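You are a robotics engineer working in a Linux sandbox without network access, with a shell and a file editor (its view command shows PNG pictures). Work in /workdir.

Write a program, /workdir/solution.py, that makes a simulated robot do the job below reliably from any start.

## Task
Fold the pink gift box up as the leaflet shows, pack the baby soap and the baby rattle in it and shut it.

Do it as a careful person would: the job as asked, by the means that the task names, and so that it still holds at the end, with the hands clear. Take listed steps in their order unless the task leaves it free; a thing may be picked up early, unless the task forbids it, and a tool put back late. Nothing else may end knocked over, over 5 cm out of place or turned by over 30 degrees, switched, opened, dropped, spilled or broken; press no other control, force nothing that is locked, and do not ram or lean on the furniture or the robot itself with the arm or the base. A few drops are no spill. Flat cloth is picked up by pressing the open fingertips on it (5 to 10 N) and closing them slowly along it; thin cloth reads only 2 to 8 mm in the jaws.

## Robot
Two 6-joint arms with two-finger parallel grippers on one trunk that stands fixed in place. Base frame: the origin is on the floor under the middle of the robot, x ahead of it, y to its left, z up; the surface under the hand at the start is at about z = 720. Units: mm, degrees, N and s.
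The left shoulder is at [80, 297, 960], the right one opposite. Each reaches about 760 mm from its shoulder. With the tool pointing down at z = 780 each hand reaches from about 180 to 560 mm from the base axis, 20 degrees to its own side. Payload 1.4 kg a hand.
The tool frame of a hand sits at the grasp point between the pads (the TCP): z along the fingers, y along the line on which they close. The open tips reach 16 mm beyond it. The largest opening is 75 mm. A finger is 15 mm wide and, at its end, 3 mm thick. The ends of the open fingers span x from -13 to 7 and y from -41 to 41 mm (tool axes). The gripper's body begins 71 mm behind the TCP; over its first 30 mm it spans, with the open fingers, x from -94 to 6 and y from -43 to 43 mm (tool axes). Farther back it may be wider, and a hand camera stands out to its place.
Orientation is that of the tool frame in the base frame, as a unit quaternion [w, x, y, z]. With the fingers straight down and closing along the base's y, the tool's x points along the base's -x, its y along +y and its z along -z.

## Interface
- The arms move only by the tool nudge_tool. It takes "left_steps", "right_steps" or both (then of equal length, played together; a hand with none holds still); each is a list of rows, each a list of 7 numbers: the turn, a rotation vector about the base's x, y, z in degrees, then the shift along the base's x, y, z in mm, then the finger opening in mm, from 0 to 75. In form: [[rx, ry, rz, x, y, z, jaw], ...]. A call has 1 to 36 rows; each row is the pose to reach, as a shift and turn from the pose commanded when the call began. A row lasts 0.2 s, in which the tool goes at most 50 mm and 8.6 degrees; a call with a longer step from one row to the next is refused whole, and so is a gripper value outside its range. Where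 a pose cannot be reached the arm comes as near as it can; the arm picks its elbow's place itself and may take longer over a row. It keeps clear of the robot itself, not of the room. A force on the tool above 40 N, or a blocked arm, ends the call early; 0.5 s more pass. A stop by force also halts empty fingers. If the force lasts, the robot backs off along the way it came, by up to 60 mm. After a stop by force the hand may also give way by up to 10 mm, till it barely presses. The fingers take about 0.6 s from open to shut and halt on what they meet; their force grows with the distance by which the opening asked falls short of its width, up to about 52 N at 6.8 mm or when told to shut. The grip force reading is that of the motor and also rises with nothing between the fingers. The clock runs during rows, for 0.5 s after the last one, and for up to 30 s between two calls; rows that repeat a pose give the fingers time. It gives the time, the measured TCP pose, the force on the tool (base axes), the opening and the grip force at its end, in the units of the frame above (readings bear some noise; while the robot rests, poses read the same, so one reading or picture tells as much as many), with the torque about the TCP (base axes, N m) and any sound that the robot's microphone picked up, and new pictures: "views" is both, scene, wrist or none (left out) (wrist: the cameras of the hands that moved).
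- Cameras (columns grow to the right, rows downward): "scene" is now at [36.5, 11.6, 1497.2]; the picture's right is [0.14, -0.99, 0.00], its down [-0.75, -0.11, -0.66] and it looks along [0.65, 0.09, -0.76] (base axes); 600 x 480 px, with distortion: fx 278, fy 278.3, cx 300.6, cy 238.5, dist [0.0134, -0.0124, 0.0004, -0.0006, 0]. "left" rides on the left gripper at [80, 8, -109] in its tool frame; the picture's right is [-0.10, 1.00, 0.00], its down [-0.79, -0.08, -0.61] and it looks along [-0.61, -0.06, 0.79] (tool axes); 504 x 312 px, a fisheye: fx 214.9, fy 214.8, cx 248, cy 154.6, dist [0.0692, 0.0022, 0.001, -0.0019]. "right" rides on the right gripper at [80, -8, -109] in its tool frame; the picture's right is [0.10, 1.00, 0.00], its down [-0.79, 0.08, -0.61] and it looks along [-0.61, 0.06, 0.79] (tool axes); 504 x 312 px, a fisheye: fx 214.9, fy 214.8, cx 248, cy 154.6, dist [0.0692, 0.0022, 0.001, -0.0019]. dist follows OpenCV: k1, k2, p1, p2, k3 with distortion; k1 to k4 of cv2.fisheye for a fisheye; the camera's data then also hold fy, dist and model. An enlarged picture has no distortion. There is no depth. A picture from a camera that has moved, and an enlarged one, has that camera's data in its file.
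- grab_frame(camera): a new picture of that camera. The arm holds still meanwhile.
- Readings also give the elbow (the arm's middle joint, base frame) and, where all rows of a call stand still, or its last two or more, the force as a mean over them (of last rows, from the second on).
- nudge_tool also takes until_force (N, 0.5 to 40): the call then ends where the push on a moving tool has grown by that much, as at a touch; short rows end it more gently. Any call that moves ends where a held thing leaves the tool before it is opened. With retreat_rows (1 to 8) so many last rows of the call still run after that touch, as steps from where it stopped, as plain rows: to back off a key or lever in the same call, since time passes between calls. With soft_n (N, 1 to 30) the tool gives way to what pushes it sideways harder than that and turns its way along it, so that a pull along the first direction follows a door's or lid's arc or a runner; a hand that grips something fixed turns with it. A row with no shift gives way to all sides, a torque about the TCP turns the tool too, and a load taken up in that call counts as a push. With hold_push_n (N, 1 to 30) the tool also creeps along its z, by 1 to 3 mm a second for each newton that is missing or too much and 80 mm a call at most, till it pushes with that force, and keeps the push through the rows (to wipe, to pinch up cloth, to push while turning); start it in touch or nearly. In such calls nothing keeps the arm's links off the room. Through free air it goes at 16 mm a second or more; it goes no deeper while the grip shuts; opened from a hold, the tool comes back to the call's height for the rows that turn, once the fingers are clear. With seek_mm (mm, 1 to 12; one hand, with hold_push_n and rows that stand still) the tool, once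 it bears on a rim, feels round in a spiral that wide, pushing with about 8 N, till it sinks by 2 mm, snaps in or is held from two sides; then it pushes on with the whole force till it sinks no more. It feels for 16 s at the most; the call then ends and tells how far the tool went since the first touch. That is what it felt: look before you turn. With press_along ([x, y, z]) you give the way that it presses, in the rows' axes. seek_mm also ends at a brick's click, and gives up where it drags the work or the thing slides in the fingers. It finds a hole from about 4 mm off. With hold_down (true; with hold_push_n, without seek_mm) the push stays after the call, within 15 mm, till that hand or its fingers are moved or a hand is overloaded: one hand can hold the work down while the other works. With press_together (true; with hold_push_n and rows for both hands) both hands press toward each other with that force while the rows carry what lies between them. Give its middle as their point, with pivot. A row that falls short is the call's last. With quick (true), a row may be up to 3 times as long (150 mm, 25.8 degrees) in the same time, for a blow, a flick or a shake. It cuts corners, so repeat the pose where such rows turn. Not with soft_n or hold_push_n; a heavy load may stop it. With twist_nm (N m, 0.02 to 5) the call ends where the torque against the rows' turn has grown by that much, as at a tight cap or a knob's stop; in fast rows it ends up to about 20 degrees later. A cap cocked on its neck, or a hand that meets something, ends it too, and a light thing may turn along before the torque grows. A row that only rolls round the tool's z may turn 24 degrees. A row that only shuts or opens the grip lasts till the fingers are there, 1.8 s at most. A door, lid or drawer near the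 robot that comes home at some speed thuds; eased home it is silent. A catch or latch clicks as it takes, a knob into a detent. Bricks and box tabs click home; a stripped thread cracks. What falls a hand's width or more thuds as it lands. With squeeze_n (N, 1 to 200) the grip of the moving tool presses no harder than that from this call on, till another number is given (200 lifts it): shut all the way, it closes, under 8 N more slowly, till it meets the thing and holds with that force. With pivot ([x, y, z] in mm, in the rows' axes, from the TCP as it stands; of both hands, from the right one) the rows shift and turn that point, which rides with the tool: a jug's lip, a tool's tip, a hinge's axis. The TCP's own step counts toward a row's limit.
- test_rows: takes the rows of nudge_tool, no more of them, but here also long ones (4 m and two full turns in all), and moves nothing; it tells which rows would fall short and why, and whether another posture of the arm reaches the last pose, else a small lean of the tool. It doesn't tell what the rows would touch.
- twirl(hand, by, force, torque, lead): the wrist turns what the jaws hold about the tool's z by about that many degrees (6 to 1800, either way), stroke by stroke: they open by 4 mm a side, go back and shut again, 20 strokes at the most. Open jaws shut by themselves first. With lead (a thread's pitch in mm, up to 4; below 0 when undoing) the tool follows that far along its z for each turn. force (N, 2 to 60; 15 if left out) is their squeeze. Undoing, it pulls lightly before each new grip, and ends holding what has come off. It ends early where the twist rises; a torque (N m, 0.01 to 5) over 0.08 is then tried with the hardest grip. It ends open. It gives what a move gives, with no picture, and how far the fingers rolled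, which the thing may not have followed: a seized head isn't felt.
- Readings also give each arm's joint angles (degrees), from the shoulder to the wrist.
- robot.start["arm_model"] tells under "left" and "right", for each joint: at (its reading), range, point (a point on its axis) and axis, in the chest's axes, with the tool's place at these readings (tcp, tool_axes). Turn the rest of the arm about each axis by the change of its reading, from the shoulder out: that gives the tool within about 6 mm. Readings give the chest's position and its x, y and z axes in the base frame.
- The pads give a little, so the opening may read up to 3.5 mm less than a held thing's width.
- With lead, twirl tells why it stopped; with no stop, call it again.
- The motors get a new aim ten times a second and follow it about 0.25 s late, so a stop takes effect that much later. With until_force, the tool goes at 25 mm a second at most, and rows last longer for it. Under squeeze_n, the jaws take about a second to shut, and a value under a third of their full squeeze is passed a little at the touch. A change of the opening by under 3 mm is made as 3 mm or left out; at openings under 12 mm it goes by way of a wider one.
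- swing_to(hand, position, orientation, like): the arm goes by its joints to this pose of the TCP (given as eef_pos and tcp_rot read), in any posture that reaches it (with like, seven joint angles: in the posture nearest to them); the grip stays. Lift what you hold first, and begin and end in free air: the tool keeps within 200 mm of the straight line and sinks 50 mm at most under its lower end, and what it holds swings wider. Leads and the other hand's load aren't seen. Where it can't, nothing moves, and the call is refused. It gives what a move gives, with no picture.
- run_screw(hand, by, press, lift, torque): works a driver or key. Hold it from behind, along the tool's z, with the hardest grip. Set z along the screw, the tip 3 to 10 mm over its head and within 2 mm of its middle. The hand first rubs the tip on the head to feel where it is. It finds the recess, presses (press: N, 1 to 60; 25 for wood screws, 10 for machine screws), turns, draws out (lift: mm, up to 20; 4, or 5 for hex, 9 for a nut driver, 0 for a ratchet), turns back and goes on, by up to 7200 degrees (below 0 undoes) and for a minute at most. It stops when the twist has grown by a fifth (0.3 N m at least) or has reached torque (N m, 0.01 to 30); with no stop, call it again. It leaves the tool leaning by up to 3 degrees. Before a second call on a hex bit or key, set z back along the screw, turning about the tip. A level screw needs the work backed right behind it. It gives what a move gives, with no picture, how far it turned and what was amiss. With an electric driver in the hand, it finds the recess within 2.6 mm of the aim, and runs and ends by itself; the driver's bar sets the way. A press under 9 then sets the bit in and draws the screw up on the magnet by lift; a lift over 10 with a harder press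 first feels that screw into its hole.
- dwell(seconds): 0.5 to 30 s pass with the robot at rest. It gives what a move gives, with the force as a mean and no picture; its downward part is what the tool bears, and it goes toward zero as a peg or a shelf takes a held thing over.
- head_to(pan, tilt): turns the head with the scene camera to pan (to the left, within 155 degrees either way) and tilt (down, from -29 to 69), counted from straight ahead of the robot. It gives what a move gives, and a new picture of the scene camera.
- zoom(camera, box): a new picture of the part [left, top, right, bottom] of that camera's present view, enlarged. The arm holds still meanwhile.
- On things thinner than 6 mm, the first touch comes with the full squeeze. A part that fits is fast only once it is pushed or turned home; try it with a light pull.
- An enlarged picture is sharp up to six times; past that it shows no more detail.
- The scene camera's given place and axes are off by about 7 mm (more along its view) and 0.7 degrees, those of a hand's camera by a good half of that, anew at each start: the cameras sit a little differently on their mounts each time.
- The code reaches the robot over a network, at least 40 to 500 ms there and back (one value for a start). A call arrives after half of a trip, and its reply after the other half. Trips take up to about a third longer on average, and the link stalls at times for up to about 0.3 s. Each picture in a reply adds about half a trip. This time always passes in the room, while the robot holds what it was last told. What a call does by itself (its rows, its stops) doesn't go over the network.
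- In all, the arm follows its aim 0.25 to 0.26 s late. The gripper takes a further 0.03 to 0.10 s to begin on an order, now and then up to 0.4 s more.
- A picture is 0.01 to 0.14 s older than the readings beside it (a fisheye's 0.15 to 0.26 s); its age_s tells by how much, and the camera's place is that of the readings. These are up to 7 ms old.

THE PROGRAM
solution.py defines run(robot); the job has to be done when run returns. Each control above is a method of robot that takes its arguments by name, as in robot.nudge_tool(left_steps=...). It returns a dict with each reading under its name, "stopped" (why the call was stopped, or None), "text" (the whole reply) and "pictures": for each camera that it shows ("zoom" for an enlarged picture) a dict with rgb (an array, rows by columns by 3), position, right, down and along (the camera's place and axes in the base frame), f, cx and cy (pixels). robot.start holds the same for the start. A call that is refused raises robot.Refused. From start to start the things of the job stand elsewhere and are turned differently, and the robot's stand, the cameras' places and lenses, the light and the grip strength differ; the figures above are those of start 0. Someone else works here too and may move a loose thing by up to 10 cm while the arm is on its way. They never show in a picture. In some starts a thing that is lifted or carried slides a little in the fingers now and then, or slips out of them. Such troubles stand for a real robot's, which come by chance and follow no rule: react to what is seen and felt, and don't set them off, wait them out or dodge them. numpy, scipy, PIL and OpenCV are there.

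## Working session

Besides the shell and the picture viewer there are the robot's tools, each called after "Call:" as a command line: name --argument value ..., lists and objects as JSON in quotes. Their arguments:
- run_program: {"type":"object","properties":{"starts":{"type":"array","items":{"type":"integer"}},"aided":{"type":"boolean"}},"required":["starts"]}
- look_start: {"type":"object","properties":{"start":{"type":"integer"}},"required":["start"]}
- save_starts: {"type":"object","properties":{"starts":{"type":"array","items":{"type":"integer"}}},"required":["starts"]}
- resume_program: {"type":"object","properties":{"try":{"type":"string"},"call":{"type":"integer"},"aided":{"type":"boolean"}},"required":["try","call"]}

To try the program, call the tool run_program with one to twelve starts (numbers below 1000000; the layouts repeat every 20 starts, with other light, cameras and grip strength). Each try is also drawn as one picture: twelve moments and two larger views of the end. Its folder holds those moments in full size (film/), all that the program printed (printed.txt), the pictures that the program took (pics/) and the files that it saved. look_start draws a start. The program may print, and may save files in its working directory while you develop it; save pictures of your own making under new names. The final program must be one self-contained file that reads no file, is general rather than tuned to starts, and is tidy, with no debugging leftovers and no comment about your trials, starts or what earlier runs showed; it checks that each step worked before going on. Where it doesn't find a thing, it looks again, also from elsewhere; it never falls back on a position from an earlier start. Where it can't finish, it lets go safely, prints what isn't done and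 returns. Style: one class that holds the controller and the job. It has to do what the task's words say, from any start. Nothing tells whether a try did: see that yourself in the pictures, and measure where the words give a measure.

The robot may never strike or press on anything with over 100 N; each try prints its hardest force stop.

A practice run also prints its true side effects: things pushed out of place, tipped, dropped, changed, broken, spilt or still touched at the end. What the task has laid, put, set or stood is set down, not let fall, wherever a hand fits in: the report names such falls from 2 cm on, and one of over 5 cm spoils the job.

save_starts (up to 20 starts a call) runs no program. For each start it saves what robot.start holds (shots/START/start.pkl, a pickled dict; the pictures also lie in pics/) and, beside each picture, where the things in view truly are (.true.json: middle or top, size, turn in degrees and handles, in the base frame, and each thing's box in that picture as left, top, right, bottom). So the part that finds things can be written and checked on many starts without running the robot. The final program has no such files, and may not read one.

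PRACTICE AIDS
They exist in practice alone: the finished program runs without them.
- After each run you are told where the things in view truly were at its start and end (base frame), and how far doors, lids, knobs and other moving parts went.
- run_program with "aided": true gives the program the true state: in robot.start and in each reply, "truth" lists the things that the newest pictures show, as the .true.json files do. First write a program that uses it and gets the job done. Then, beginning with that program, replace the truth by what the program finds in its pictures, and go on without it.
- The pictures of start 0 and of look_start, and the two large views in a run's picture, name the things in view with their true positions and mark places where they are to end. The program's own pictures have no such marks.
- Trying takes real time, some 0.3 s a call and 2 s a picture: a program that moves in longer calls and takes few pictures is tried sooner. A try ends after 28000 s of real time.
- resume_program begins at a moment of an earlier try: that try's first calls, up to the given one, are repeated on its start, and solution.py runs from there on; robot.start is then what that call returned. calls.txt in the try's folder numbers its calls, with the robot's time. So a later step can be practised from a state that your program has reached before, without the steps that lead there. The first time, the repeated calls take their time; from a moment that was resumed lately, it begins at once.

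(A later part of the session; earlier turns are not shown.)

Call:
run_program --starts '[112,113,114,115,116,117,118,119,123,127,135,138]' --aided false

```text
start 112: the program ran to its end; ended at 1894 s after 877 calls; force stops 0; side effects: none; picture: runs/067_start112/film.png
truly, at the start (base frame, mm): pink gift box middle [295.0, 79.0, 721.0], turned 164.0 degrees; baby soap middle [489.0, 280.0, 729.0], turned -173.0 degrees; pink gift box inside top [295.0, 78.0, 723.0], turned 164.0 degrees; baby rattle middle [484.0, -260.0, 729.0], turned 157.0 degrees; right pink door pivot pin middle [408.0, 749.0, 866.0], slid to -0.0 (shut 0.0, open 8.0); pink gift box lid middle [245.0, -95.0, 721.0], turned to -0.0 degrees (shut 90.0, open 0.0); pink gift box back wall middle [269.0, -10.0, 721.0], turned to -0.0 degrees (shut 90.0, open 0.0); pink gift box lid flap middle [222.0, -175.0, 721.0], turned to 0.0 degrees (shut 90.0, open 0.0); pink gift box left lid wing middle [342.0, -126.0, 721.0], turned to 0.0 degrees (shut 90.0, open 0.0); pink gift box right lid wing middle [146.0, -69.0, 721.0], turned to 0.0 degrees (shut 90.0, open 0.0); pink gift box left back ear middle [378.0, -41.0, 721.0], turned to 0.0 degrees (shut 90.0, open 0.0); pink gift box right back ear middle [161.0, 22.0, 721.0], turned to 0.0 degrees (shut 90.0, open 0.0); pink gift box left side middle [404.0, 48.0, 721.0], turned to -0.0 degrees (shut 90.0, open 0.0); pink gift box right side middle [187.0, 111.0, 721.0], turned to -0.0 degrees (shut 90.0, open 0.0); screwdriver middle [618.0, 501.0, 733.0], turned 42.0 degrees; loose right pink cabinet door middle [592.0, 777.0, 855.0], turned 132.0 degrees
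truly, at the end (base frame, mm): pink gift box middle [375.0, 42.0, 721.0], turned -180.0 degrees; screwdriver middle [580.0, -419.0, 731.0], turned 84.0 degrees; pink gift box wall top middle [374.0, 105.0, 775.0], turned to 85.6 degrees (shut 90.0, open 0.0); pink gift box right front ear middle [318.0, 105.0, 747.0], turned to 89.6 degrees (shut 90.0, open 0.0); pink gift box front wall middle [374.0, 109.0, 748.0], turned to 89.5 degrees (shut 90.0, open 0.0); screwdriver middle [618.0, 501.0, 733.0], turned 42.0 degrees; pink gift box inner wall middle [374.0, 102.0, 749.0], turned to 93.6 degrees (shut 90.0, open 0.0); pink gift box lid flap middle [374.0, 97.0, 750.0], turned to 86.2 degrees (shut 90.0, open 0.0); cabinet top panel middle [234.0, -765.0, 740.0], turned -94.0 degrees; pink gift box right side middle [289.0, 41.0, 748.0], turned to 91.4 degrees (shut 90.0, open 0.0); pink gift box right lid wing middle [294.0, 37.0, 753.0], turned to 92.9 degrees (shut 90.0, open 0.0); pink gift box lid middle [375.0, 35.0, 773.0], turned to 93.6 degrees (shut 90.0, open 0.0); pink gift box right back ear middle [319.0, -22.0, 747.0], turned to 89.5 degrees (shut 90.0, open 0.0); pink gift box back wall middle [375.0, -26.0, 748.0], turned to 87.7 degrees (shut 90.0, open 0.0)
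truly, parts that move: right pink door pivot pin slides from 0 (shut) to 8 (open) mm: -0 at the start, -0 to -0 on the way, -0 at the end; pink gift box lid turns from 90 (shut) to 0 (open) degrees: -0 at the start, -0.1 to 93.6 on the way, 93.6 at the end; pink gift box back wall turns from 90 (shut) to 0 (open) degrees: -0 at the start, -1.1 to 90.5 on the way, 87.7 at the end; pink gift box lid flap turns from 90 (shut) to 0 (open) degrees: 0 at the start, 0 to 112.4 on the way, 86.2 at the end; pink gift box left lid wing turns from 90 (shut) to 0 (open) degrees: 0 at the start, 0 to 161.7 on the way, 94.8 at the end; pink gift box right lid wing turns from 90 (shut) to 0 (open) degrees: 0 at the start, 0 to 158.7 on the way, 92.9 at the end; pink gift box left back ear turns from 90 (shut) to 0 (open) degrees: 0 at the start, -53.7 to 157 on the way, 89.5 at the end; pink gift box right back ear turns from 90 (shut) to 0 (open) degrees: 0 at the start, -64.9 to 172 on the way, 89.5 at the end
The box is folded, packed and shut.

start 113: the program ran to its end; ended at 1477 s after 850 calls; force stops 0; side effects: none; picture: runs/067_start113/film.png
truly, at the start (base frame, mm): pink gift box middle [467.0, -39.0, 721.0], turned 151.0 degrees; baby soap middle [633.0, 181.0, 729.0], turned 73.0 degrees; pink gift box inside top [466.0, -40.0, 723.0], turned 151.0 degrees; baby rattle middle [644.0, -381.0, 729.0], turned 114.0 degrees; pink gift box lid flap middle [339.0, -271.0, 721.0], turned to 0.0 degrees (shut 90.0, open 0.0); pink gift box lid middle [380.0, -198.0, 721.0], turned to -0.0 degrees (shut 90.0, open 0.0); pink gift box left lid wing middle [467.0, -249.0, 721.0], turned to 0.0 degrees (shut 90.0, open 0.0); loose right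 pink cabinet door middle [742.0, 677.0, 855.0], turned 132.0 degrees; pink gift box right lid wing middle [289.0, -151.0, 721.0], turned to 0.0 degrees (shut 90.0, open 0.0); screwdriver middle [768.0, 401.0, 733.0], turned 42.0 degrees
truly, at the end (base frame, mm): pink gift box middle [378.0, 43.0, 721.0], turned -180.0 degrees; pink gift box wall top middle [377.0, 107.0, 774.0], turned to 91.7 degrees (shut 90.0, open 0.0); pink gift box front wall middle [377.0, 110.0, 748.0], turned to 89.5 degrees (shut 90.0, open 0.0); pink gift box inner wall middle [377.0, 103.0, 748.0], turned to 87.5 degrees (shut 90.0, open 0.0); pink gift box lid flap middle [377.0, 98.0, 748.0], turned to 85.6 degrees (shut 90.0, open 0.0); pink gift box right side middle [292.0, 43.0, 748.0], turned to 91.2 degrees (shut 90.0, open 0.0); pink gift box right lid wing middle [296.0, 38.0, 753.0], turned to 91.8 degrees (shut 90.0, open 0.0); pink gift box lid middle [378.0, 36.0, 772.0], turned to 94.1 degrees (shut 90.0, open 0.0); pink gift box right back ear middle [321.0, -21.0, 747.0], turned to 89.5 degrees (shut 90.0, open 0.0); pink gift box back wall middle [378.0, -24.0, 748.0], turned to 87.7 degrees (shut 90.0, open 0.0)
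truly, parts that move: pink gift box lid flap turns from 90 (shut) to 0 (open) degrees: 0 at the start, 0 to 113.8 on the way, 85.6 at the end; pink gift box lid turns from 90 (shut) to 0 (open) degrees: -0 at the start, -0.1 to 94.2 on the way, 94.1 at the end; pink gift box left lid wing turns from 90 (shut) to 0 (open) degrees: 0 at the start, 0 to 158.5 on the way, 92.5 at the end; pink gift box right lid wing turns from 90 (shut) to 0 (open) degrees: 0 at the start, 0 to 157.4 on the way, 91.8 at the end; pink gift box right front ear turns from 90 (shut) to 0 (open) degrees: -0 at the start, -73.1 to 169.1 on the way, 89.6 at the end; pink gift box back wall turns from 90 (shut) to 0 (open) degrees: -0 at the start, -1.2 to 90.5 on the way, 87.7 at the end; pink gift box left back ear turns from 90 (shut) to 0 (open) degrees: 0 at the start, -59.2 to 162.7 on the way, 89.5 at the end; pink gift box right back ear turns from 90 (shut) to 0 (open) degrees: 0 at the start, -73 to 172 on the way, 89.5 at the end
The box is folded, packed and shut.

start 114: the program ran to its end; ended at 1391 s after 815 calls; force stops 0; side effects: none; picture: runs/067_start114/film.png
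truly, at the start (base frame, mm): pink gift box middle [388.0, -97.0, 721.0], turned -147.0 degrees; baby soap middle [516.0, 106.0, 729.0], turned 102.0 degrees; pink gift box inside top [389.0, -99.0, 723.0], turned -147.0 degrees; baby rattle middle [541.0, -440.0, 729.0], turned 20.0 degrees; cabinet top panel middle [284.0, -915.0, 740.0], turned -94.0 degrees; pink gift box right lid wing middle [402.0, -307.0, 721.0], turned to 0.0 degrees (shut 90.0, open 0.0); screwdriver middle [630.0, -568.0, 731.0], turned 84.0 degrees; pink gift box right back ear middle [343.0, -236.0, 721.0], turned to 0.0 degrees (shut 90.0, open 0.0); loose right pink cabinet door middle [642.0, 627.0, 855.0], turned 132.0 degrees; screwdriver middle [668.0, 351.0, 733.0], turned 42.0 degrees; pink gift box lid flap middle [531.0, -320.0, 721.0], turned to 0.0 degrees (shut 90.0, open 0.0)
truly, at the end (base frame, mm): pink gift box middle [376.0, 40.0, 721.0], turned 180.0 degrees; baby rattle middle [344.0, 34.0, 732.0], turned 160.0 degrees; pink gift box wall top middle [376.0, 103.0, 774.0], turned to 91.0 degrees (shut 90.0, open 0.0); pink gift box right front ear middle [319.0, 103.0, 748.0], turned to 89.6 degrees (shut 90.0, open 0.0); pink gift box front wall middle [376.0, 107.0, 748.0], turned to 89.5 degrees (shut 90.0, open 0.0); pink gift box inner wall middle [376.0, 99.0, 748.0], turned to 88.2 degrees (shut 90.0, open 0.0); pink gift box lid flap middle [376.0, 95.0, 750.0], turned to 86.3 degrees (shut 90.0, open 0.0); screwdriver middle [630.0, -568.0, 731.0], turned 84.0 degrees; loose right pink cabinet door middle [642.0, 627.0, 855.0], turned 132.0 degrees; screwdriver middle [668.0, 351.0, 733.0], turned 42.0 degrees; pink gift box right side middle [290.0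, 40.0, 748.0], turned to 89.5 degrees (shut 90.0, open 0.0); pink gift box right lid wing middle [295.0, 35.0, 753.0], turned to 92.2 degrees (shut 90.0, open 0.0); pink gift box lid middle [376.0, 33.0, 773.0], turned to 93.5 degrees (shut 90.0, open 0.0); pink gift box right back ear middle [319.0, -24.0, 748.0], turned to 89.5 degrees (shut 90.0, open 0.0); pink gift box back wall middle [376.0, -28.0, 748.0], turned to 87.7 degrees (shut 90.0, open 0.0)
truly, parts that move: pink gift box right lid wing turns from 90 (shut) to 0 (open) degrees: 0 at the start, 0 to 157.8 on the way, 92.2 at the end; pink gift box right back ear turns from 90 (shut) to 0 (open) degrees: 0 at the start, -42.1 to 170 on the way, 89.5 at the end; pink gift box lid flap turns from 90 (shut) to 0 (open) degrees: 0 at the start, 0 to 116.3 on the way, 86.3 at the end; pink gift box inner wall turns from 90 (shut) to 0 (open) degrees: -0 at the start, -0 to 109.6 on the way, 88.2 at the end; pink gift box lid turns from 90 (shut) to 0 (open) degrees: -0 at the start, -0.1 to 93.5 on the way, 93.5 at the end; pink gift box right side turns from 90 (shut) to 0 (open) degrees: -0 at the start, -0 to 150.2 on the way, 89.5 at the end; pink gift box back wall turns from 90 (shut) to 0 (open) degrees: -0 at the start, -1.1 to 90.5 on the way, 87.7 at the end; pink gift box right front ear turns from 90 (shut) to 0 (open) degrees: -0 at the start, -42.2 to 170.9 on the way, 89.6 at the end
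The box is folded, packed and shut.

start 115: the program ran to its end; ended at 1722 s after 907 calls; force stops 1, the hardest at 43 N; side effects: none; picture: runs/067_start115/film.png
truly, at the start (base frame, mm): pink gift box middle [365.0, 31.0, 721.0], turned -155.0 degrees; baby soap middle [562.0, 244.0, 729.0], turned -156.0 degrees; pink gift box inside top [365.0, 30.0, 723.0], turned -155.0 degrees; baby rattle middle [603.0, -325.0, 729.0], turned 7.0 degrees; cabinet top panel middle [334.0, -765.0, 740.0], turned -94.0 degrees; screwdriver middle [680.0, -419.0, 731.0], turned 84.0 degrees; pink gift box inner wall middle [299.0, 169.0, 721.0], turned to -0.0 degrees (shut 90.0, open 0.0); pink gift box right lid wing middle [352.0, -179.0, 721.0], turned to 0.0 degrees (shut 90.0, open 0.0); pink gift box lid flap middle [479.0, -208.0, 721.0], turned to 0.0 degrees (shut 90.0, open 0.0); pink gift box wall top middle [312.0, 143.0, 721.0], turned to -0.0 degrees (shut 90.0, open 0.0); pink gift box left front ear middle [427.0, 164.0, 721.0], turned to -0.0 degrees (shut 90.0, open 0.0); pink gift box front wall middle [325.0, 116.0, 721.0], turned to -0.0 degrees (shut 90.0, open 0.0)
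truly, at the end (base frame, mm): pink gift box middle [380.0, 41.0, 721.0], turned 178.0 degrees; pink gift box wall top middle [382.0, 105.0, 775.0], turned to 86.4 degrees (shut 90.0, open 0.0); pink gift box front wall middle [382.0, 108.0, 748.0], turned to 89.5 degrees (shut 90.0, open 0.0); pink gift box inner wall middle [382.0, 101.0, 749.0], turned to 92.8 degrees (shut 90.0, open 0.0); pink gift box lid flap middle [382.0, 96.0, 750.0], turned to 86.2 degrees (shut 90.0, open 0.0); screwdriver middle [680.0, -419.0, 731.0], turned 84.0 degrees; cabinet top panel middle [332.0, -775.0, 740.0], turned -94.0 degrees; pink gift box right side middle [294.0, 44.0, 748.0], turned to 91.4 degrees (shut 90.0, open 0.0); pink gift box right lid wing middle [299.0, 39.0, 753.0], turned to 91.8 degrees (shut 90.0, open 0.0); pink gift box lid middle [380.0, 34.0, 773.0], turned to 93.6 degrees (shut 90.0, open 0.0); pink gift box right back ear middle [322.0, -20.0, 747.0], turned to 89.5 degrees (shut 90.0, open 0.0); pink gift box back wall middle [378.0, -26.0, 748.0], turned to 87.7 degrees (shut 90.0, open 0.0)
truly, parts that move: pink gift box inner wall turns from 90 (shut) to 0 (open) degrees: -0 at the start, -0 to 109.7 on the way, 92.8 at the end; pink gift box right lid wing turns from 90 (shut) to 0 (open) degrees: 0 at the start, 0 to 157.4 on the way, 91.8 at the end; pink gift box lid flap turns from 90 (shut) to 0 (open) degrees: 0 at the start, 0 to 113.8 on the way, 86.2 at the end; pink gift box wall top turns from 90 (shut) to 0 (open) degrees: -0 at the start, -0.1 to 93.8 on the way, 86.4 at the end; pink gift box left front ear turns from 90 (shut) to 0 (open) degrees: -0 at the start, -67.1 to 166.6 on the way, 89.6 at the end; pink gift box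 front wall turns from 90 (shut) to 0 (open) degrees: -0 at the start, -0 to 90.6 on the way, 89.5 at the end; pink gift box right front ear turns from 90 (shut) to 0 (open) degrees: -0 at the start, -72.3 to 169.9 on the way, 89.6 at the end; pink gift box left side turns from 90 (shut) to 0 (open) degrees: -0 at the start, -0 to 157.5 on the way, 89.9 at the end
Trouble in the step "pack the things": the baby rattle is not between the fingers
Trouble in the step "pack the things": stopped in row 4 (right hand): the force on the tool passed its limit at 43 N (the readings are from after the stop); the commanded pose is now the measured one
The box is folded, packed and shut.

start 116: the program ran to its end; ended at 1552 s after 872 calls; force stops 1, the hardest at 40 N; side effects: none; picture: runs/067_start116/film.png
truly, at the start (base frame, mm): pink gift box middle [306.0, 33.0, 721.0], turned 162.0 degrees; baby soap middle [462.0, 365.0, 729.0], turned -127.0 degrees; pink gift box inside top [305.0, 31.0, 723.0], turned 162.0 degrees; baby rattle middle [489.0, -197.0, 729.0], turned 134.0 degrees; cabinet top panel middle [284.0, -715.0, 740.0], turned -94.0 degrees; screwdriver middle [630.0, -369.0, 731.0], turned 84.0 degrees; pink gift box lid flap middle [222.0, -218.0, 721.0], turned to 0.0 degrees (shut 90.0, open 0.0); pink gift box left lid wing middle [344.0, -174.0, 721.0], turned to 0.0 degrees (shut 90.0, open 0.0); pink gift box lid middle [248.0, -139.0, 721.0], turned to -0.0 degrees (shut 90.0, open 0.0); pink gift box inner wall middle [354.0, 177.0, 721.0], turned to -0.0 degrees (shut 90.0, open 0.0); pink gift box right front ear middle [228.0, 156.0, 721.0], turned to -0.0 degrees (shut 90.0, open 0.0); pink gift box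 wall top middle [345.0, 150.0, 721.0], turned to -0.0 degrees (shut 90.0, open 0.0); pink gift box left back ear middle [384.0, -91.0, 721.0], turned to 0.0 degrees (shut 90.0, open 0.0)
truly, at the end (base frame, mm): pink gift box middle [379.0, 41.0, 721.0], turned 180.0 degrees; cabinet top panel middle [284.0, -715.0, 740.0], turned -94.0 degrees; screwdriver middle [630.0, -369.0, 731.0], turned 84.0 degrees; pink gift box wall top middle [380.0, 105.0, 774.0], turned to 92.1 degrees (shut 90.0, open 0.0); pink gift box right front ear middle [322.0, 105.0, 748.0], turned to 89.6 degrees (shut 90.0, open 0.0); pink gift box front wall middle [380.0, 108.0, 748.0], turned to 89.5 degrees (shut 90.0, open 0.0); pink gift box inner wall middle [380.0, 101.0, 748.0], turned to 87.1 degrees (shut 90.0, open 0.0); pink gift box lid flap middle [379.0, 96.0, 749.0], turned to 86.1 degrees (shut 90.0, open 0.0); pink gift box right side middle [293.0, 42.0, 748.0], turned to 90.0 degrees (shut 90.0, open 0.0); pink gift box right lid wing middle [298.0, 37.0, 753.0], turned to 92.1 degrees (shut 90.0, open 0.0); pink gift box lid middle [379.0, 34.0, 773.0], turned to 93.7 degrees (shut 90.0, open 0.0); screwdriver middle [668.0, 551.0, 733.0], turned 42.0 degrees; pink gift box right back ear middle [322.0, -22.0, 748.0], turned to 89.5 degrees (shut 90.0, open 0.0); pink gift box back wall middle [379.0, -27.0, 748.0], turned to 87.7 degrees (shut 90.0, open 0.0)
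truly, parts that move: pink gift box lid flap turns from 90 (shut) to 0 (open) degrees: 0 at the start, 0 to 111.3 on the way, 86.1 at the end; pink gift box left lid wing turns from 90 (shut) to 0 (open) degrees: 0 at the start, 0 to 160.7 on the way, 94 at the end; pink gift box lid turns from 90 (shut) to 0 (open) degrees: -0 at the start, -0.1 to 93.7 on the way, 93.7 at the end; pink gift box inner wall turns from 90 (shut) to 0 (open) degrees: -0 at the start, -0 to 110 on the way, 87.1 at the end; pink gift box right front ear turns from 90 (shut) to 0 (open) degrees: -0 at the start, -50.1 to 172 on the way, 89.6 at the end; pink gift box wall top turns from 90 (shut) to 0 (open) degrees: -0 at the start, -0.1 to 97.5 on the way, 92.1 at the end; pink gift box left back ear turns from 90 (shut) to 0 (open) degrees: 0 at the start, -68.1 to 158.8 on the way, 89.5 at the end; pink gift box front wall turns from 90 (shut) to 0 (open) degrees: -0 at the start, -0.1 to 90.6 on the way, 89.5 at the end
Trouble in the step "fold up the sides": stopped in row 5 (left hand): the force on the tool passed its limit at 40 N (the readings are from after the stop); the commanded pose is now the measured one
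The box is folded, packed and shut.

start 117: the program ran to its end; ended at 1657 s after 814 calls; force stops 0; side effects: none; picture: runs/067_start117/film.png
truly, at the start (base frame, mm): pink gift box middle [393.0, 119.0, 721.0], turned 165.0 degrees; baby soap middle [528.0, 335.0, 729.0], turned -124.0 degrees; pink gift box inside top [393.0, 117.0, 723.0], turned 165.0 degrees; baby rattle middle [525.0, -255.0, 729.0], turned -16.0 degrees; pink gift box right front ear middle [309.0, 238.0, 721.0], turned to -0.0 degrees (shut 90.0, open 0.0); pink gift box lid flap middle [324.0, -137.0, 721.0], turned to 0.0 degrees (shut 90.0, open 0.0); cabinet top panel middle [334.0, -715.0, 740.0], turned -94.0 degrees; pink gift box inner wall middle [434.0, 266.0, 721.0], turned to -0.0 degrees (shut 90.0, open 0.0); pink gift box wall top middle [426.0, 237.0, 721.0], turned to -0.0 degrees (shut 90.0, open 0.0); pink gift box front wall middle [418.0, 209.0, 721.0], turned to -0.0 degrees (shut 90.0, open 0.0); screwdriver middle [680.0, -369.0, 731.0], turned 84.0 degrees; pink gift box right side middle [284.0, 148.0, 721.0], turned to -0.0 degrees (shut 90.0, open 0.0); pink gift box left lid wing middle [443.0, -86.0, 721.0], turned to 0.0 degrees (shut 90.0, open 0.0); pink gift box lid middle [346.0, -56.0, 721.0], turned to -0.0 degrees (shut 90.0, open 0.0)
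truly, at the end (base frame, mm): pink gift box middle [377.0, 46.0, 721.0], turned -180.0 degrees; cabinet top panel middle [334.0, -715.0, 740.0], turned -94.0 degrees; pink gift box wall top middle [376.0, 109.0, 775.0], turned to 85.1 degrees (shut 90.0, open 0.0); pink gift box right front ear middle [320.0, 109.0, 748.0], turned to 89.6 degrees (shut 90.0, open 0.0); pink gift box front wall middle [376.0, 113.0, 748.0], turned to 89.5 degrees (shut 90.0, open 0.0); pink gift box inner wall middle [376.0, 105.0, 749.0], turned to 94.1 degrees (shut 90.0, open 0.0); pink gift box lid flap middle [376.0, 101.0, 750.0], turned to 86.3 degrees (shut 90.0, open 0.0); screwdriver middle [680.0, -369.0, 731.0], turned 84.0 degrees; pink gift box right side middle [291.0, 45.0, 748.0], turned to 90.9 degrees (shut 90.0, open 0.0); pink gift box right lid wing middle [296.0, 41.0, 754.0], turned to 92.4 degrees (shut 90.0, open 0.0); pink gift box lid middle [377.0, 39.0, 773.0], turned to 93.5 degrees (shut 90.0, open 0.0); pink gift box right back ear middle [320.0, -18.0, 748.0], turned to 89.5 degrees (shut 90.0, open 0.0)
truly, parts that move: pink gift box right front ear turns from 90 (shut) to 0 (open) degrees: -0 at the start, -57.3 to 169.3 on the way, 89.6 at the end; pink gift box lid flap turns from 90 (shut) to 0 (open) degrees: 0 at the start, 0 to 113 on the way, 86.3 at the end; pink gift box inner wall turns from 90 (shut) to 0 (open) degrees: -0 at the start, -0 to 111 on the way, 94.1 at the end; pink gift box wall top turns from 90 (shut) to 0 (open) degrees: -0 at the start, -0.1 to 96.4 on the way, 85.1 at the end; pink gift box front wall turns from 90 (shut) to 0 (open) degrees: -0 at the start, -0.1 to 90.6 on the way, 89.5 at the end; pink gift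 box right side turns from 90 (shut) to 0 (open) degrees: -0 at the start, -0 to 154.5 on the way, 90.9 at the end; pink gift box left lid wing turns from 90 (shut) to 0 (open) degrees: 0 at the start, 0 to 161.7 on the way, 94.8 at the end; pink gift box lid turns from 90 (shut) to 0 (open) degrees: -0 at the start, -0.1 to 93.5 on the way, 93.5 at the end
Trouble in the step "make room": the baby soap is not between the fingers
The box is folded, packed and shut.

start 118: the program ran to its end; ended at 1356 s after 788 calls; force stops 0; side effects: none; picture: runs/067_start118/film.png
truly, at the start (base frame, mm): pink gift box middle [348.0, -11.0, 721.0], turned 142.0 degrees; baby soap middle [473.0, 218.0, 729.0], turned -17.0 degrees; pink gift box inside top [347.0, -12.0, 723.0], turned 142.0 degrees; baby rattle middle [481.0, -349.0, 729.0], turned -93.0 degrees; screwdriver middle [580.0, -519.0, 731.0], turned 84.0 degrees; cabinet top panel middle [234.0, -865.0, 740.0], turned -94.0 degrees; pink gift box left lid wing middle [315.0, -219.0, 721.0], turned to 0.0 degrees (shut 90.0, open 0.0); loose right pink cabinet door middle [592.0, 677.0, 855.0], turned 132.0 degrees; screwdriver middle [618.0, 401.0, 733.0], turned 42.0 degrees; pink gift box right front ear middle [316.0, 132.0, 721.0], turned to -0.0 degrees (shut 90.0, open 0.0); pink gift box lid flap middle [186.0, -220.0, 721.0], turned to 0.0 degrees (shut 90.0, open 0.0)
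truly, at the end (base frame, mm): pink gift box middle [385.0, 36.0, 721.0], turned -179.0 degrees; screwdriver middle [580.0, -519.0, 731.0], turned 84.0 degrees; screwdriver middle [618.0, 401.0, 733.0], turned 42.0 degrees; pink gift box wall top middle [384.0, 100.0, 775.0], turned to 80.5 degrees (shut 90.0, open 0.0); pink gift box right front ear middle [328.0, 99.0, 747.0], turned to 89.6 degrees (shut 90.0, open 0.0); pink gift box front wall middle [384.0, 103.0, 748.0], turned to 89.5 degrees (shut 90.0, open 0.0); pink gift box inner wall middle [384.0, 96.0, 749.0], turned to 98.6 degrees (shut 90.0, open 0.0); pink gift box lid flap middle [384.0, 92.0, 751.0], turned to 86.7 degrees (shut 90.0, open 0.0); loose right pink cabinet door middle [592.0, 677.0, 855.0], turned 132.0 degrees; pink gift box right side middle [299.0, 36.0, 748.0], turned to 91.4 degrees (shut 90.0, open 0.0); pink gift box right lid wing middle [303.0, 31.0, 754.0], turned to 91.5 degrees (shut 90.0, open 0.0); pink gift box lid middle [385.0, 29.0, 774.0], turned to 93.1 degrees (shut 90.0, open 0.0); pink gift box right back ear middle [329.0, -28.0, 747.0], turned to 89.5 degrees (shut 90.0, open 0.0); pink gift box back wall middle [385.0, -31.0, 748.0], turned to 87.7 degrees (shut 90.0, open 0.0)
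truly, parts that move: pink gift box left lid wing turns from 90 (shut) to 0 (open) degrees: 0 at the start, 0 to 160.1 on the way, 93.6 at the end; pink gift box right front ear turns from 90 (shut) to 0 (open) degrees: -0 at the start, -61.3 to 172 on the way, 89.6 at the end; pink gift box lid flap turns from 90 (shut) to 0 (open) degrees: 0 at the start, 0 to 111.7 on the way, 86.7 at the end; pink gift box inner wall turns from 90 (shut) to 0 (open) degrees: -0 at the start, -0 to 126.1 on the way, 98.6 at the end; pink gift box wall top turns from 90 (shut) to 0 (open) degrees: -0 at the start, -0.1 to 82.3 on the way, 80.5 at the end; pink gift box right side turns from 90 (shut) to 0 (open) degrees: -0 at the start, -0 to 155.7 on the way, 91.4 at the end; pink gift box front wall turns from 90 (shut) to 0 (open) degrees: -0 at the start, -0.1 to 90.6 on the way, 89.5 at the end; pink gift box lid turns from 90 (shut) to 0 (open) degrees: -0 at the start, -0.1 to 93.1 on the way, 93.1 at the end
The box is folded, packed and shut.

start 119: the program ran to its end; ended at 1483 s after 808 calls; force stops 0; side effects: none; picture: runs/067_start119/film.png
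truly, at the start (base frame, mm): pink gift box middle [283.0, -50.0, 721.0], turned -154.0 degrees; baby soap middle [483.0, 104.0, 729.0], turned -37.0 degrees; pink gift box inside top [284.0, -52.0, 723.0], turned -154.0 degrees; baby rattle middle [494.0, -437.0, 729.0], turned 141.0 degrees; pink gift box lid middle [364.0, -213.0, 721.0], turned to -0.0 degrees (shut 90.0, open 0.0); pink gift box lid flap middle [401.0, -288.0, 721.0], turned to 0.0 degrees (shut 90.0, open 0.0); right pink door pivot pin middle [408.0, 599.0, 866.0], slid to -0.0 (shut 0.0, open 8.0); pink gift box right lid wing middle [274.0, -261.0, 721.0], turned to 0.0 degrees (shut 90.0, open 0.0); pink gift box back wall middle [325.0, -134.0, 721.0], turned to -0.0 degrees (shut 90.0, open 0.0); pink gift box left lid wing middle [456.0, -170.0, 721.0], turned to 0.0 degrees (shut 90.0, open 0.0); pink gift box right back ear middle [223.0, -183.0, 721.0], turned to 0.0 degrees (shut 90.0, open 0.0); pink gift box left back ear middle [426.0, -83.0, 721.0], turned to 0.0 degrees (shut 90.0, open 0.0); pink gift box right side middle [182.0, -101.0, 721.0], turned to -0.0 degrees (shut 90.0, open 0.0); gift box leaflet middle [682.0, -293.0, 853.0], turned -85.0 degrees; pink gift box left side middle [385.0, 0.0, 721.0], turned to -0.0 degrees (shut 90.0, open 0.0); loose right pink cabinet door middle [592.0, 627.0, 855.0], turned 132.0 degrees
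truly, at the end (base frame, mm): pink gift box middle [375.0, 30.0, 721.0], turned -180.0 degrees; screwdriver middle [580.0, -569.0, 731.0], turned 84.0 degrees; loose right pink cabinet door middle [592.0, 627.0, 855.0], turned 132.0 degrees; screwdriver middle [618.0, 351.0, 733.0], turned 42.0 degrees; pink gift box wall top middle [375.0, 93.0, 775.0], turned to 86.4 degrees (shut 90.0, open 0.0); pink gift box right front ear middle [317.0, 93.0, 748.0], turned to 89.6 degrees (shut 90.0, open 0.0); pink gift box front wall middle [375.0, 97.0, 748.0], turned to 89.5 degrees (shut 90.0, open 0.0); pink gift box inner wall middle [375.0, 90.0, 749.0], turned to 92.8 degrees (shut 90.0, open 0.0); pink gift box lid flap middle [375.0, 85.0, 749.0], turned to 85.9 degrees (shut 90.0, open 0.0); gift box leaflet middle [682.0, -293.0, 853.0], turned -85.0 degrees; pink gift box right back ear middle [318.0, -34.0, 748.0], turned to 89.6 degrees (shut 90.0, open 0.0); pink gift box right side middle [288.0, 29.0, 748.0], turned to 89.5 degrees (shut 90.0, open 0.0); pink gift box back wall middle [375.0, -38.0, 748.0], turned to 87.7 degrees (shut 90.0, open 0.0); pink gift box right lid wing middle [293.0, 25.0, 753.0], turned to 89.3 degrees (shut 90.0, open 0.0); pink gift box lid middle [375.0, 23.0, 773.0], turned to 93.9 degrees (shut 90.0, open 0.0); loose left teal cabinet door middle [644.0, 610.0, 750.0], turned 117.0 degrees
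truly, parts that move: pink gift box lid turns from 90 (shut) to 0 (open) degrees: -0 at the start, -0.1 to 93.9 on the way, 93.9 at the end; pink gift box lid flap turns from 90 (shut) to 0 (open) degrees: 0 at the start, 0 to 113.5 on the way, 85.9 at the end; right pink door pivot pin slides from 0 (shut) to 8 (open) mm: -0 at the start, -0 to -0 on the way, -0 at the end; pink gift box right lid wing turns from 90 (shut) to 0 (open) degrees: 0 at the start, 0 to 152.8 on the way, 89.3 at the end; pink gift box back wall turns from 90 (shut) to 0 (open) degrees: -0 at the start, -3.7 to 90.5 on the way, 87.7 at the end; pink gift box left lid wing turns from 90 (shut) to 0 (open) degrees: 0 at the start, 0 to 161.5 on the way, 93.2 at the end; pink gift box right back ear turns from 90 (shut) to 0 (open) degrees: 0 at the start, -39 to 172 on the way, 89.6 at the end; pink gift box left back ear turns from 90 (shut) to 0 (open) degrees: 0 at the start, -67.3 to 159.6 on the way, 89.5 at the end
The box is folded, packed and shut.

start 123: the program ran to its end; ended at 1367 s after 767 calls; force stops 0; side effects: none; picture: runs/067_start123/film.png
truly, at the start (base frame, mm): pink gift box middle [440.0, 99.0, 721.0], turned -179.0 degrees; baby soap middle [569.0, 346.0, 729.0], turned -48.0 degrees; pink gift box inside top [440.0, 97.0, 723.0], turned -179.0 degrees; baby rattle middle [534.0, -269.0, 729.0], turned -54.0 degrees; cabinet top panel middle [334.0, -715.0, 740.0], turned -94.0 degrees; screwdriver middle [680.0, -369.0, 731.0], turned 84.0 degrees; pink gift box lid flap middle [443.0, -166.0, 721.0], turned to 0.0 degrees (shut 90.0, open 0.0); pink gift box inner wall middle [437.0, 251.0, 721.0], turned to -0.0 degrees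 (shut 90.0, open 0.0); pink gift box right front ear middle [325.0, 190.0, 721.0], turned to -0.0 degrees (shut 90.0, open 0.0); pink gift box wall top middle [438.0, 222.0, 721.0], turned to -0.0 degrees (shut 90.0, open 0.0); pink gift box right lid wing middle [340.0, -87.0, 721.0], turned to 0.0 degrees (shut 90.0, open 0.0)
truly, at the end (base frame, mm): pink gift box middle [379.0, 33.0, 721.0], turned 180.0 degrees; cabinet top panel middle [334.0, -715.0, 740.0], turned -94.0 degrees; pink gift box wall top middle [380.0, 97.0, 774.0], turned to 92.7 degrees (shut 90.0, open 0.0); pink gift box right front ear middle [323.0, 97.0, 747.0], turned to 89.6 degrees (shut 90.0, open 0.0); pink gift box front wall middle [380.0, 100.0, 748.0], turned to 89.5 degrees (shut 90.0, open 0.0); pink gift box inner wall middle [380.0, 93.0, 748.0], turned to 86.6 degrees (shut 90.0, open 0.0); pink gift box lid flap middle [380.0, 88.0, 750.0], turned to 86.5 degrees (shut 90.0, open 0.0); screwdriver middle [680.0, -369.0, 731.0], turned 84.0 degrees; pink gift box right side middle [293.0, 34.0, 748.0], turned to 91.3 degrees (shut 90.0, open 0.0); pink gift box right lid wing middle [298.0, 29.0, 754.0], turned to 90.7 degrees (shut 90.0, open 0.0); pink gift box lid middle [379.0, 26.0, 773.0], turned to 93.2 degrees (shut 90.0, open 0.0); pink gift box right back ear middle [322.0, -30.0, 747.0], turned to 89.5 degrees (shut 90.0, open 0.0); pink gift box back wall middle [379.0, -34.0, 748.0], turned to 87.7 degrees (shut 90.0, open 0.0)
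truly, parts that move: pink gift box lid flap turns from 90 (shut) to 0 (open) degrees: 0 at the start, 0 to 112.5 on the way, 86.5 at the end; pink gift box inner wall turns from 90 (shut) to 0 (open) degrees: -0 at the start, -0 to 111 on the way, 86.6 at the end; pink gift box right front ear turns from 90 (shut) to 0 (open) degrees: -0 at the start, -54.1 to 169.5 on the way, 89.6 at the end; pink gift box wall top turns from 90 (shut) to 0 (open) degrees: -0 at the start, -0 to 97.1 on the way, 92.7 at the end; pink gift box right lid wing turns from 90 (shut) to 0 (open) degrees: 0 at the start, 0 to 155.4 on the way, 90.7 at the end; pink gift box front wall turns from 90 (shut) to 0 (open) degrees: -0 at the start, -0.1 to 90.5 on the way, 89.5 at the end; pink gift box right side turns from 90 (shut) to 0 (open) degrees: -0 at the start, -0 to 153.4 on the way, 91.3 at the end; pink gift box left front ear turns from 90 (shut) to 0 (open) degrees: -0 at the start, -44 to 159.7 on the way, 89.6 at the end
Trouble in the step "make room": the baby rattle is not between the fingers
The box is folded, packed and shut.

start 127: the program ran to its end; ended at 1599 s after 1175 calls; force stops 0; side effects: none; picture: runs/067_start127/film.png
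truly, at the start (base frame, mm): pink gift box middle [302.0, 32.0, 721.0], turned -158.0 degrees; baby soap middle [493.0, 285.0, 729.0], turned -11.0 degrees; pink gift box inside top [302.0, 30.0, 723.0], turned -158.0 degrees; baby rattle middle [470.0, -316.0, 729.0], turned -69.0 degrees; pink gift box left front ear middle [372.0, 160.0, 721.0], turned to -0.0 degrees (shut 90.0, open 0.0); pink gift box inner wall middle [245.0, 174.0, 721.0], turned to -0.0 degrees (shut 90.0, open 0.0); pink gift box wall top middle [256.0, 146.0, 721.0], turned to -0.0 degrees (shut 90.0, open 0.0); pink gift box front wall middle [267.0, 119.0, 721.0], turned to -0.0 degrees (shut 90.0, open 0.0); pink gift box left side middle [407.0, 74.0, 721.0], turned to -0.0 degrees (shut 90.0, open 0.0); pink gift box right front ear middle [162.0, 76.0, 721.0], turned to -0.0 degrees (shut 90.0, open 0.0); pink gift box left back ear middle [441.0, -12.0, 721.0], turned to 0.0 degrees (shut 90.0, open 0.0); pink gift box right side middle [197.0, -10.0, 721.0], turned to -0.0 degrees (shut 90.0, open 0.0); pink gift box back wall middle [336.0, -55.0, 721.0], turned to -0.0 degrees (shut 90.0, open 0.0); screwdriver middle [580.0, -419.0, 731.0], turned 84.0 degrees; pink gift box lid flap middle [400.0, -214.0, 721.0], turned to 0.0 degrees (shut 90.0, open 0.0); pink gift box right lid wing middle [276.0, -177.0, 721.0], turned to 0.0 degrees (shut 90.0, open 0.0)
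truly, at the end (base frame, mm): pink gift box middle [374.0, 33.0, 721.0], turned 178.0 degrees; baby soap middle [411.0, 34.0, 732.0], turned -1.0 degrees; pink gift box inside top [374.0, 32.0, 723.0], turned 178.0 degrees; baby rattle middle [405.0, -394.0, 729.0], turned -90.0 degrees; pink gift box lid flap middle [369.0, -156.0, 864.0], turned to 59.7 degrees (shut 90.0, open 0.0); screwdriver middle [580.0, -419.0, 731.0], turned 84.0 degrees; pink gift box right lid wing middle [288.0, -103.0, 817.0], turned to 89.3 degrees (shut 90.0, open 0.0); pink gift box lid middle [370.0, -117.0, 800.0], turned to 0.6 degrees (shut 90.0, open 0.0); pink gift box wall top middle [376.0, 97.0, 775.0], turned to 86.8 degrees (shut 90.0, open 0.0); pink gift box left lid wing middle [451.0, -108.0, 817.0], turned to 93.9 degrees (shut 90.0, open 0.0); pink gift box front wall middle [376.0, 100.0, 748.0], turned to 89.5 degrees (shut 90.0, open 0.0); screwdriver middle [618.0, 501.0, 733.0], turned 42.0 degrees; pink gift box inner wall middle [376.0, 93.0, 749.0], turned to 92.4 degrees (shut 90.0, open 0.0); cabinet top panel middle [234.0, -765.0, 740.0], turned -94.0 degrees; pink gift box right side middle [288.0, 36.0, 748.0], turned to 91.4 degrees (shut 90.0, open 0.0); pink gift box back wall middle [372.0, -53.0, 740.0], turned to 43.1 degrees (shut 90.0, open 0.0)
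truly, parts that move: pink gift box left front ear turns from 90 (shut) to 0 (open) degrees: -0 at the start, -69.4 to 159.6 on the way, 89.6 at the end; pink gift box inner wall turns from 90 (shut) to 0 (open) degrees: -0 at the start, -0 to 109.7 on the way, 92.4 at the end; pink gift box wall top turns from 90 (shut) to 0 (open) degrees: -0 at the start, -0.1 to 95.2 on the way, 86.8 at the end; pink gift box front wall turns from 90 (shut) to 0 (open) degrees: -0 at the start, -0.1 to 90.5 on the way, 89.5 at the end; pink gift box left side turns from 90 (shut) to 0 (open) degrees: -0 at the start, -0 to 158.2 on the way, 89.8 at the end; pink gift box right front ear turns from 90 (shut) to 0 (open) degrees: -0 at the start, -69.7 to 172 on the way, 89.6 at the end; pink gift box left back ear turns from 90 (shut) to 0 (open) degrees: 0 at the start, -69.3 to 162.1 on the way, 88.2 at the end; pink gift box right side turns from 90 (shut) to 0 (open) degrees: -0 at the start, -0 to 158.3 on the way, 91.4 at the end
Trouble in the step "pack the things": the things do not lie in the box
Trouble in the step "pack the things": the things do not lie in the box
Trouble in the step "pack the things": the things do not lie in the box
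Trouble in the step "pack the things": the things do not lie in the box
Trouble in the step "pack the things": the things do not lie in the box
Not done: pack the things; shut the lid

start 135: the program ran to its end; ended at 1457 s after 815 calls; force stops 0; side effects: none; picture: runs/067_start135/film.png
truly, at the start (base frame, mm): pink gift box middle [365.0, 31.0, 721.0], turned -155.0 degrees; baby soap middle [562.0, 244.0, 729.0], turned -156.0 degrees; pink gift box inside top [365.0, 30.0, 723.0], turned -155.0 degrees; baby rattle middle [603.0, -325.0, 729.0], turned 7.0 degrees; right pink door pivot pin middle [508.0, 749.0, 866.0], slid to -0.0 (shut 0.0, open 8.0); pink gift box right lid wing middle [352.0, -179.0, 721.0], turned to 0.0 degrees (shut 90.0, open 0.0); cabinet top panel middle [334.0, -765.0, 740.0], turned -94.0 degrees; pink gift box inner wall middle [299.0, 169.0, 721.0], turned to -0.0 degrees (shut 90.0, open 0.0); pink gift box lid flap middle [479.0, -208.0, 721.0], turned to 0.0 degrees (shut 90.0, open 0.0); pink gift box left front ear middle [427.0, 164.0, 721.0], turned to -0.0 degrees (shut 90.0, open 0.0); screwdriver middle [718.0, 501.0, 733.0], turned 42.0 degrees; pink gift box wall top middle [312.0, 143.0, 721.0], turned to -0.0 degrees (shut 90.0, open 0.0); pink gift box right back ear middle [303.0, -101.0, 721.0], turned to 0.0 degrees (shut 90.0, open 0.0); screwdriver middle [680.0, -419.0, 731.0], turned 84.0 degrees; loose right pink cabinet door middle [692.0, 777.0, 855.0], turned 132.0 degrees; pink gift box front wall middle [325.0, 116.0, 721.0], turned to -0.0 degrees (shut 90.0, open 0.0)
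truly, at the end (base frame, mm): pink gift box middle [373.0, 35.0, 721.0], turned 179.0 degrees; pink gift box wall top middle [374.0, 98.0, 775.0], turned to 86.5 degrees (shut 90.0, open 0.0); pink gift box front wall middle [374.0, 101.0, 748.0], turned to 89.5 degrees (shut 90.0, open 0.0); pink gift box inner wall middle [374.0, 94.0, 749.0], turned to 92.8 degrees (shut 90.0, open 0.0); pink gift box lid flap middle [374.0, 90.0, 749.0], turned to 85.9 degrees (shut 90.0, open 0.0); cabinet top panel middle [334.0, -765.0, 740.0], turned -94.0 degrees; screwdriver middle [680.0, -419.0, 731.0], turned 84.0 degrees; pink gift box right side middle [287.0, 36.0, 748.0], turned to 90.9 degrees (shut 90.0, open 0.0); pink gift box right lid wing middle [292.0, 31.0, 753.0], turned to 90.7 degrees (shut 90.0, open 0.0); pink gift box lid middle [373.0, 28.0, 773.0], turned to 93.9 degrees (shut 90.0, open 0.0); pink gift box right back ear middle [316.0, -28.0, 748.0], turned to 89.5 degrees (shut 90.0, open 0.0); pink gift box back wall middle [373.0, -33.0, 748.0], turned to 87.7 degrees (shut 90.0, open 0.0)
truly, parts that move: right pink door pivot pin slides from 0 (shut) to 8 (open) mm: -0 at the start, -0 to -0 on the way, -0 at the end; pink gift box right lid wing turns from 90 (shut) to 0 (open) degrees: 0 at the start, 0 to 156.5 on the way, 90.7 at the end; pink gift box inner wall turns from 90 (shut) to 0 (open) degrees: -0 at the start, -0 to 109.8 on the way, 92.8 at the end; pink gift box lid flap turns from 90 (shut) to 0 (open) degrees: 0 at the start, 0 to 114.9 on the way, 85.9 at the end; pink gift box left front ear turns from 90 (shut) to 0 (open) degrees: -0 at the start, -68.6 to 168 on the way, 89.6 at the end; pink gift box wall top turns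 from 90 (shut) to 0 (open) degrees: -0 at the start, -0.1 to 94.6 on the way, 86.5 at the end; pink gift box right back ear turns from 90 (shut) to 0 (open) degrees: 0 at the start, -55 to 171.2 on the way, 89.5 at the end; pink gift box front wall turns from 90 (shut) to 0 (open) degrees: -0 at the start, -0.1 to 90.6 on the way, 89.5 at the end
The box is folded, packed and shut.

start 138: the program ran to its end; ended at 1506 s after 802 calls; force stops 0; side effects: none; picture: runs/067_start138/film.png
truly, at the start (base frame, mm): pink gift box middle [348.0, -11.0, 721.0], turned 142.0 degrees; baby soap middle [473.0, 218.0, 729.0], turned -17.0 degrees; pink gift box inside top [347.0, -12.0, 723.0], turned 142.0 degrees; baby rattle middle [481.0, -349.0, 729.0], turned -93.0 degrees; pink gift box lid flap middle [186.0, -220.0, 721.0], turned to 0.0 degrees (shut 90.0, open 0.0); pink gift box left lid wing middle [315.0, -219.0, 721.0], turned to 0.0 degrees (shut 90.0, open 0.0); screwdriver middle [580.0, -519.0, 731.0], turned 84.0 degrees; loose right pink cabinet door middle [592.0, 677.0, 855.0], turned 132.0 degrees; pink gift box lid middle [237.0, -154.0, 721.0], turned to -0.0 degrees (shut 90.0, open 0.0); screwdriver middle [618.0, 401.0, 733.0], turned 42.0 degrees; pink gift box right front ear middle [316.0, 132.0, 721.0], turned to -0.0 degrees (shut 90.0, open 0.0); pink gift box left back ear middle [380.0, -153.0, 721.0], turned to 0.0 degrees (shut 90.0, open 0.0); cabinet top panel middle [234.0, -865.0, 740.0], turned -94.0 degrees
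truly, at the end (base frame, mm): pink gift box middle [377.0, 40.0, 721.0], turned 177.0 degrees; screwdriver middle [580.0, -519.0, 731.0], turned 84.0 degrees; pink gift box wall top middle [380.0, 103.0, 774.0], turned to 91.7 degrees (shut 90.0, open 0.0); screwdriver middle [618.0, 401.0, 733.0], turned 42.0 degrees; pink gift box front wall middle [380.0, 107.0, 748.0], turned to 89.5 degrees (shut 90.0, open 0.0); pink gift box inner wall middle [380.0, 100.0, 748.0], turned to 87.6 degrees (shut 90.0, open 0.0); pink gift box lid flap middle [380.0, 95.0, 751.0], turned to 86.7 degrees (shut 90.0, open 0.0); loose right pink cabinet door middle [592.0, 677.0, 855.0], turned 132.0 degrees; pink gift box right side middle [291.0, 44.0, 748.0], turned to 91.2 degrees (shut 90.0, open 0.0); pink gift box right lid wing middle [295.0, 40.0, 754.0], turned to 90.7 degrees (shut 90.0, open 0.0); pink gift box lid middle [377.0, 33.0, 774.0], turned to 93.1 degrees (shut 90.0, open 0.0); pink gift box right back ear middle [317.0, -21.0, 747.0], turned to 89.5 degrees (shut 90.0, open 0.0); pink gift box back wall middle [374.0, -28.0, 748.0], turned to 87.7 degrees (shut 90.0, open 0.0)
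truly, parts that move: pink gift box lid flap turns from 90 (shut) to 0 (open) degrees: 0 at the start, 0 to 112.6 on the way, 86.7 at the end; pink gift box left lid wing turns from 90 (shut) to 0 (open) degrees: 0 at the start, 0 to 160.9 on the way, 94 at the end; pink gift box lid turns from 90 (shut) to 0 (open) degrees: -0 at the start, -0.1 to 93.1 on the way, 93.1 at the end; pink gift box right front ear turns from 90 (shut) to 0 (open) degrees: -0 at the start, -63.9 to 172 on the way, 89.6 at the end; pink gift box left back ear turns from 90 (shut) to 0 (open) degrees: 0 at the start, -69.2 to 158.3 on the way, 89.5 at the end; pink gift box inner wall turns from 90 (shut) to 0 (open) degrees: -0 at the start, -0 to 109.6 on the way, 87.6 at the end; pink gift box wall top turns from 90 (shut) to 0 (open) degrees: -0 at the start, -0.1 to 97.6 on the way, 91.7 at the end; pink gift box right side turns from 90 (shut) to 0 (open) degrees: -0 at the start, -0 to 156.4 on the way, 91.2 at the end
The box is folded, packed and shut.
```

```bash
cd /workdir
sed -n 745,830p runs/067_start127/calls.txt | awk '{printf "%s:%s ", $1, substr($4,1,5)}'; echo; ls runs/067_start127/pics | grep png | sort -n | awk -F_ '$1>740' | head -60 | tr '\n' ' '; echo; echo 115; sed -n 780,865p runs/067_start115/calls.txt | awk '{printf "%s:%s ", $1, substr($4,1,5)}'; echo; ls runs/067_start115/pics | grep png | sort -n | awk -F_ '$1>780' | tr '\n' ' '
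```

```text
745:nudge 746:dwell 747:grab_ 748:nudge 749:nudge 750:nudge 751:nudge 752:nudge 753:nudge 754:nudge 755:nudge 756:nudge 757:nudge 758:nudge 759:nudge 760:nudge 761:nudge 762:nudge 763:nudge 764:nudge 765:nudge 766:dwell 767:grab_ 768:zoom 769:zoom 770:zoom 771:nudge 772:nudge 773:dwell 774:grab_ 775:nudge 776:dwell 777:grab_ 778:zoom 779:zoom 780:zoom 781:nudge 782:nudge 783:dwell 784:grab_ 785:nudge 786:dwell 787:grab_ 788:zoom 789:zoom 790:zoom 791:nudge 792:nudge 793:dwell 794:grab_ 795:nudge 796:dwell 797:grab_ 798:zoom 799:zoom 800:zoom 801:nudge 802:nudge 803:dwell 804:grab_ 805:nudge 806:dwell 807:grab_ 808:zoom 809:zoom 810:zoom 811:nudge 812:nudge 813:dwell 814:grab_ 815:nudge 816:dwell 817:grab_ 818:zoom 819:zoom 820:zoom 821:nudge 822:nudge 823:dwell 824:grab_ 825:nudge 826:dwell 827:grab_ 828:zoom 829:zoom 830:zoom 
742_zoom.png 743_right.png 751_zoom.png 752_right.png 759_zoom.png 760_right.png 764_zoom.png 768_zoom.png 769_left.png 775_zoom.png 776_right.png 783_zoom.png 784_right.png 796_scene.png 797_zoom.png 799_scene.png 800_zoom.png 801_zoom.png 802_zoom.png 806_left.png 826_scene.png 827_zoom.png 828_zoom.png 829_zoom.png 833_right.png 836_scene.png 837_zoom.png 838_zoom.png 839_zoom.png 843_right.png 846_scene.png 847_zoom.png 848_zoom.png 849_zoom.png 853_right.png 856_scene.png 857_zoom.png 858_zoom.png 859_zoom.png 863_right.png 866_scene.png 867_zoom.png 868_zoom.png 869_zoom.png 873_right.png 876_scene.png 877_zoom.png 878_zoom.png 879_zoom.png 883_right.png 886_scene.png 887_zoom.png 888_zoom.png 889_zoom.png 893_right.png 900_scene.png 901_zoom.png 902_zoom.png 903_zoom.png 907_right.png 
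115
780:nudge 781:nudge 782:nudge 783:nudge 784:nudge 785:nudge 786:nudge 787:nudge 788:nudge 789:nudge 790:nudge 791:dwell 792:grab_ 793:zoom 794:zoom 795:zoom 796:nudge 797:nudge 798:dwell 799:grab_ 800:nudge 801:nudge 802:nudge 803:nudge 804:nudge 805:nudge 806:nudge 807:nudge 808:nudge 809:nudge 810:nudge 811:nudge 812:nudge 813:dwell 814:grab_ 815:zoom 816:zoom 817:zoom 818:nudge 819:nudge 820:dwell 821:grab_ 822:nudge 823:nudge 824:nudge 825:nudge 826:nudge 827:nudge 828:nudge 829:nudge 830:swing 831:nudge 832:swing 833:nudge 834:dwell 835:grab_ 836:zoom 837:zoom 838:zoom 839:nudge 840:nudge 841:dwell 842:grab_ 843:nudge 844:nudge 845:nudge 846:nudge 847:nudge 848:nudge 849:nudge 850:nudge 851:nudge 852:nudge 853:nudge 854:nudge 855:nudge 856:nudge 857:nudge 858:nudge 859:nudge 860:nudge 861:dwell 862:grab_ 863:zoom 864:zoom 865:zoom 
781_zoom.png 782_right.png 789_zoom.png 790_right.png 795_zoom.png 799_zoom.png 800_left.png 806_zoom.png 807_right.png 813_zoom.png 814_right.png 826_scene.png 827_zoom.png 829_scene.png 830_zoom.png 831_zoom.png 832_zoom.png 836_left.png 856_scene.png 857_zoom.png 858_zoom.png 859_zoom.png 863_right.png 878_scene.png 879_zoom.png 880_zoom.png 881_zoom.png 885_right.png 899_scene.png 900_zoom.png 901_zoom.png 902_zoom.png 906_right.png 926_scene.png 927_zoom.png 928_zoom.png 929_zoom.png 931_scene.png 932_zoom.png 935_zoom.png 936_left.png 949_zoom.png 950_left.png 959_zoom.png 960_left.png 970_scene.png 971_zoom.png 
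```

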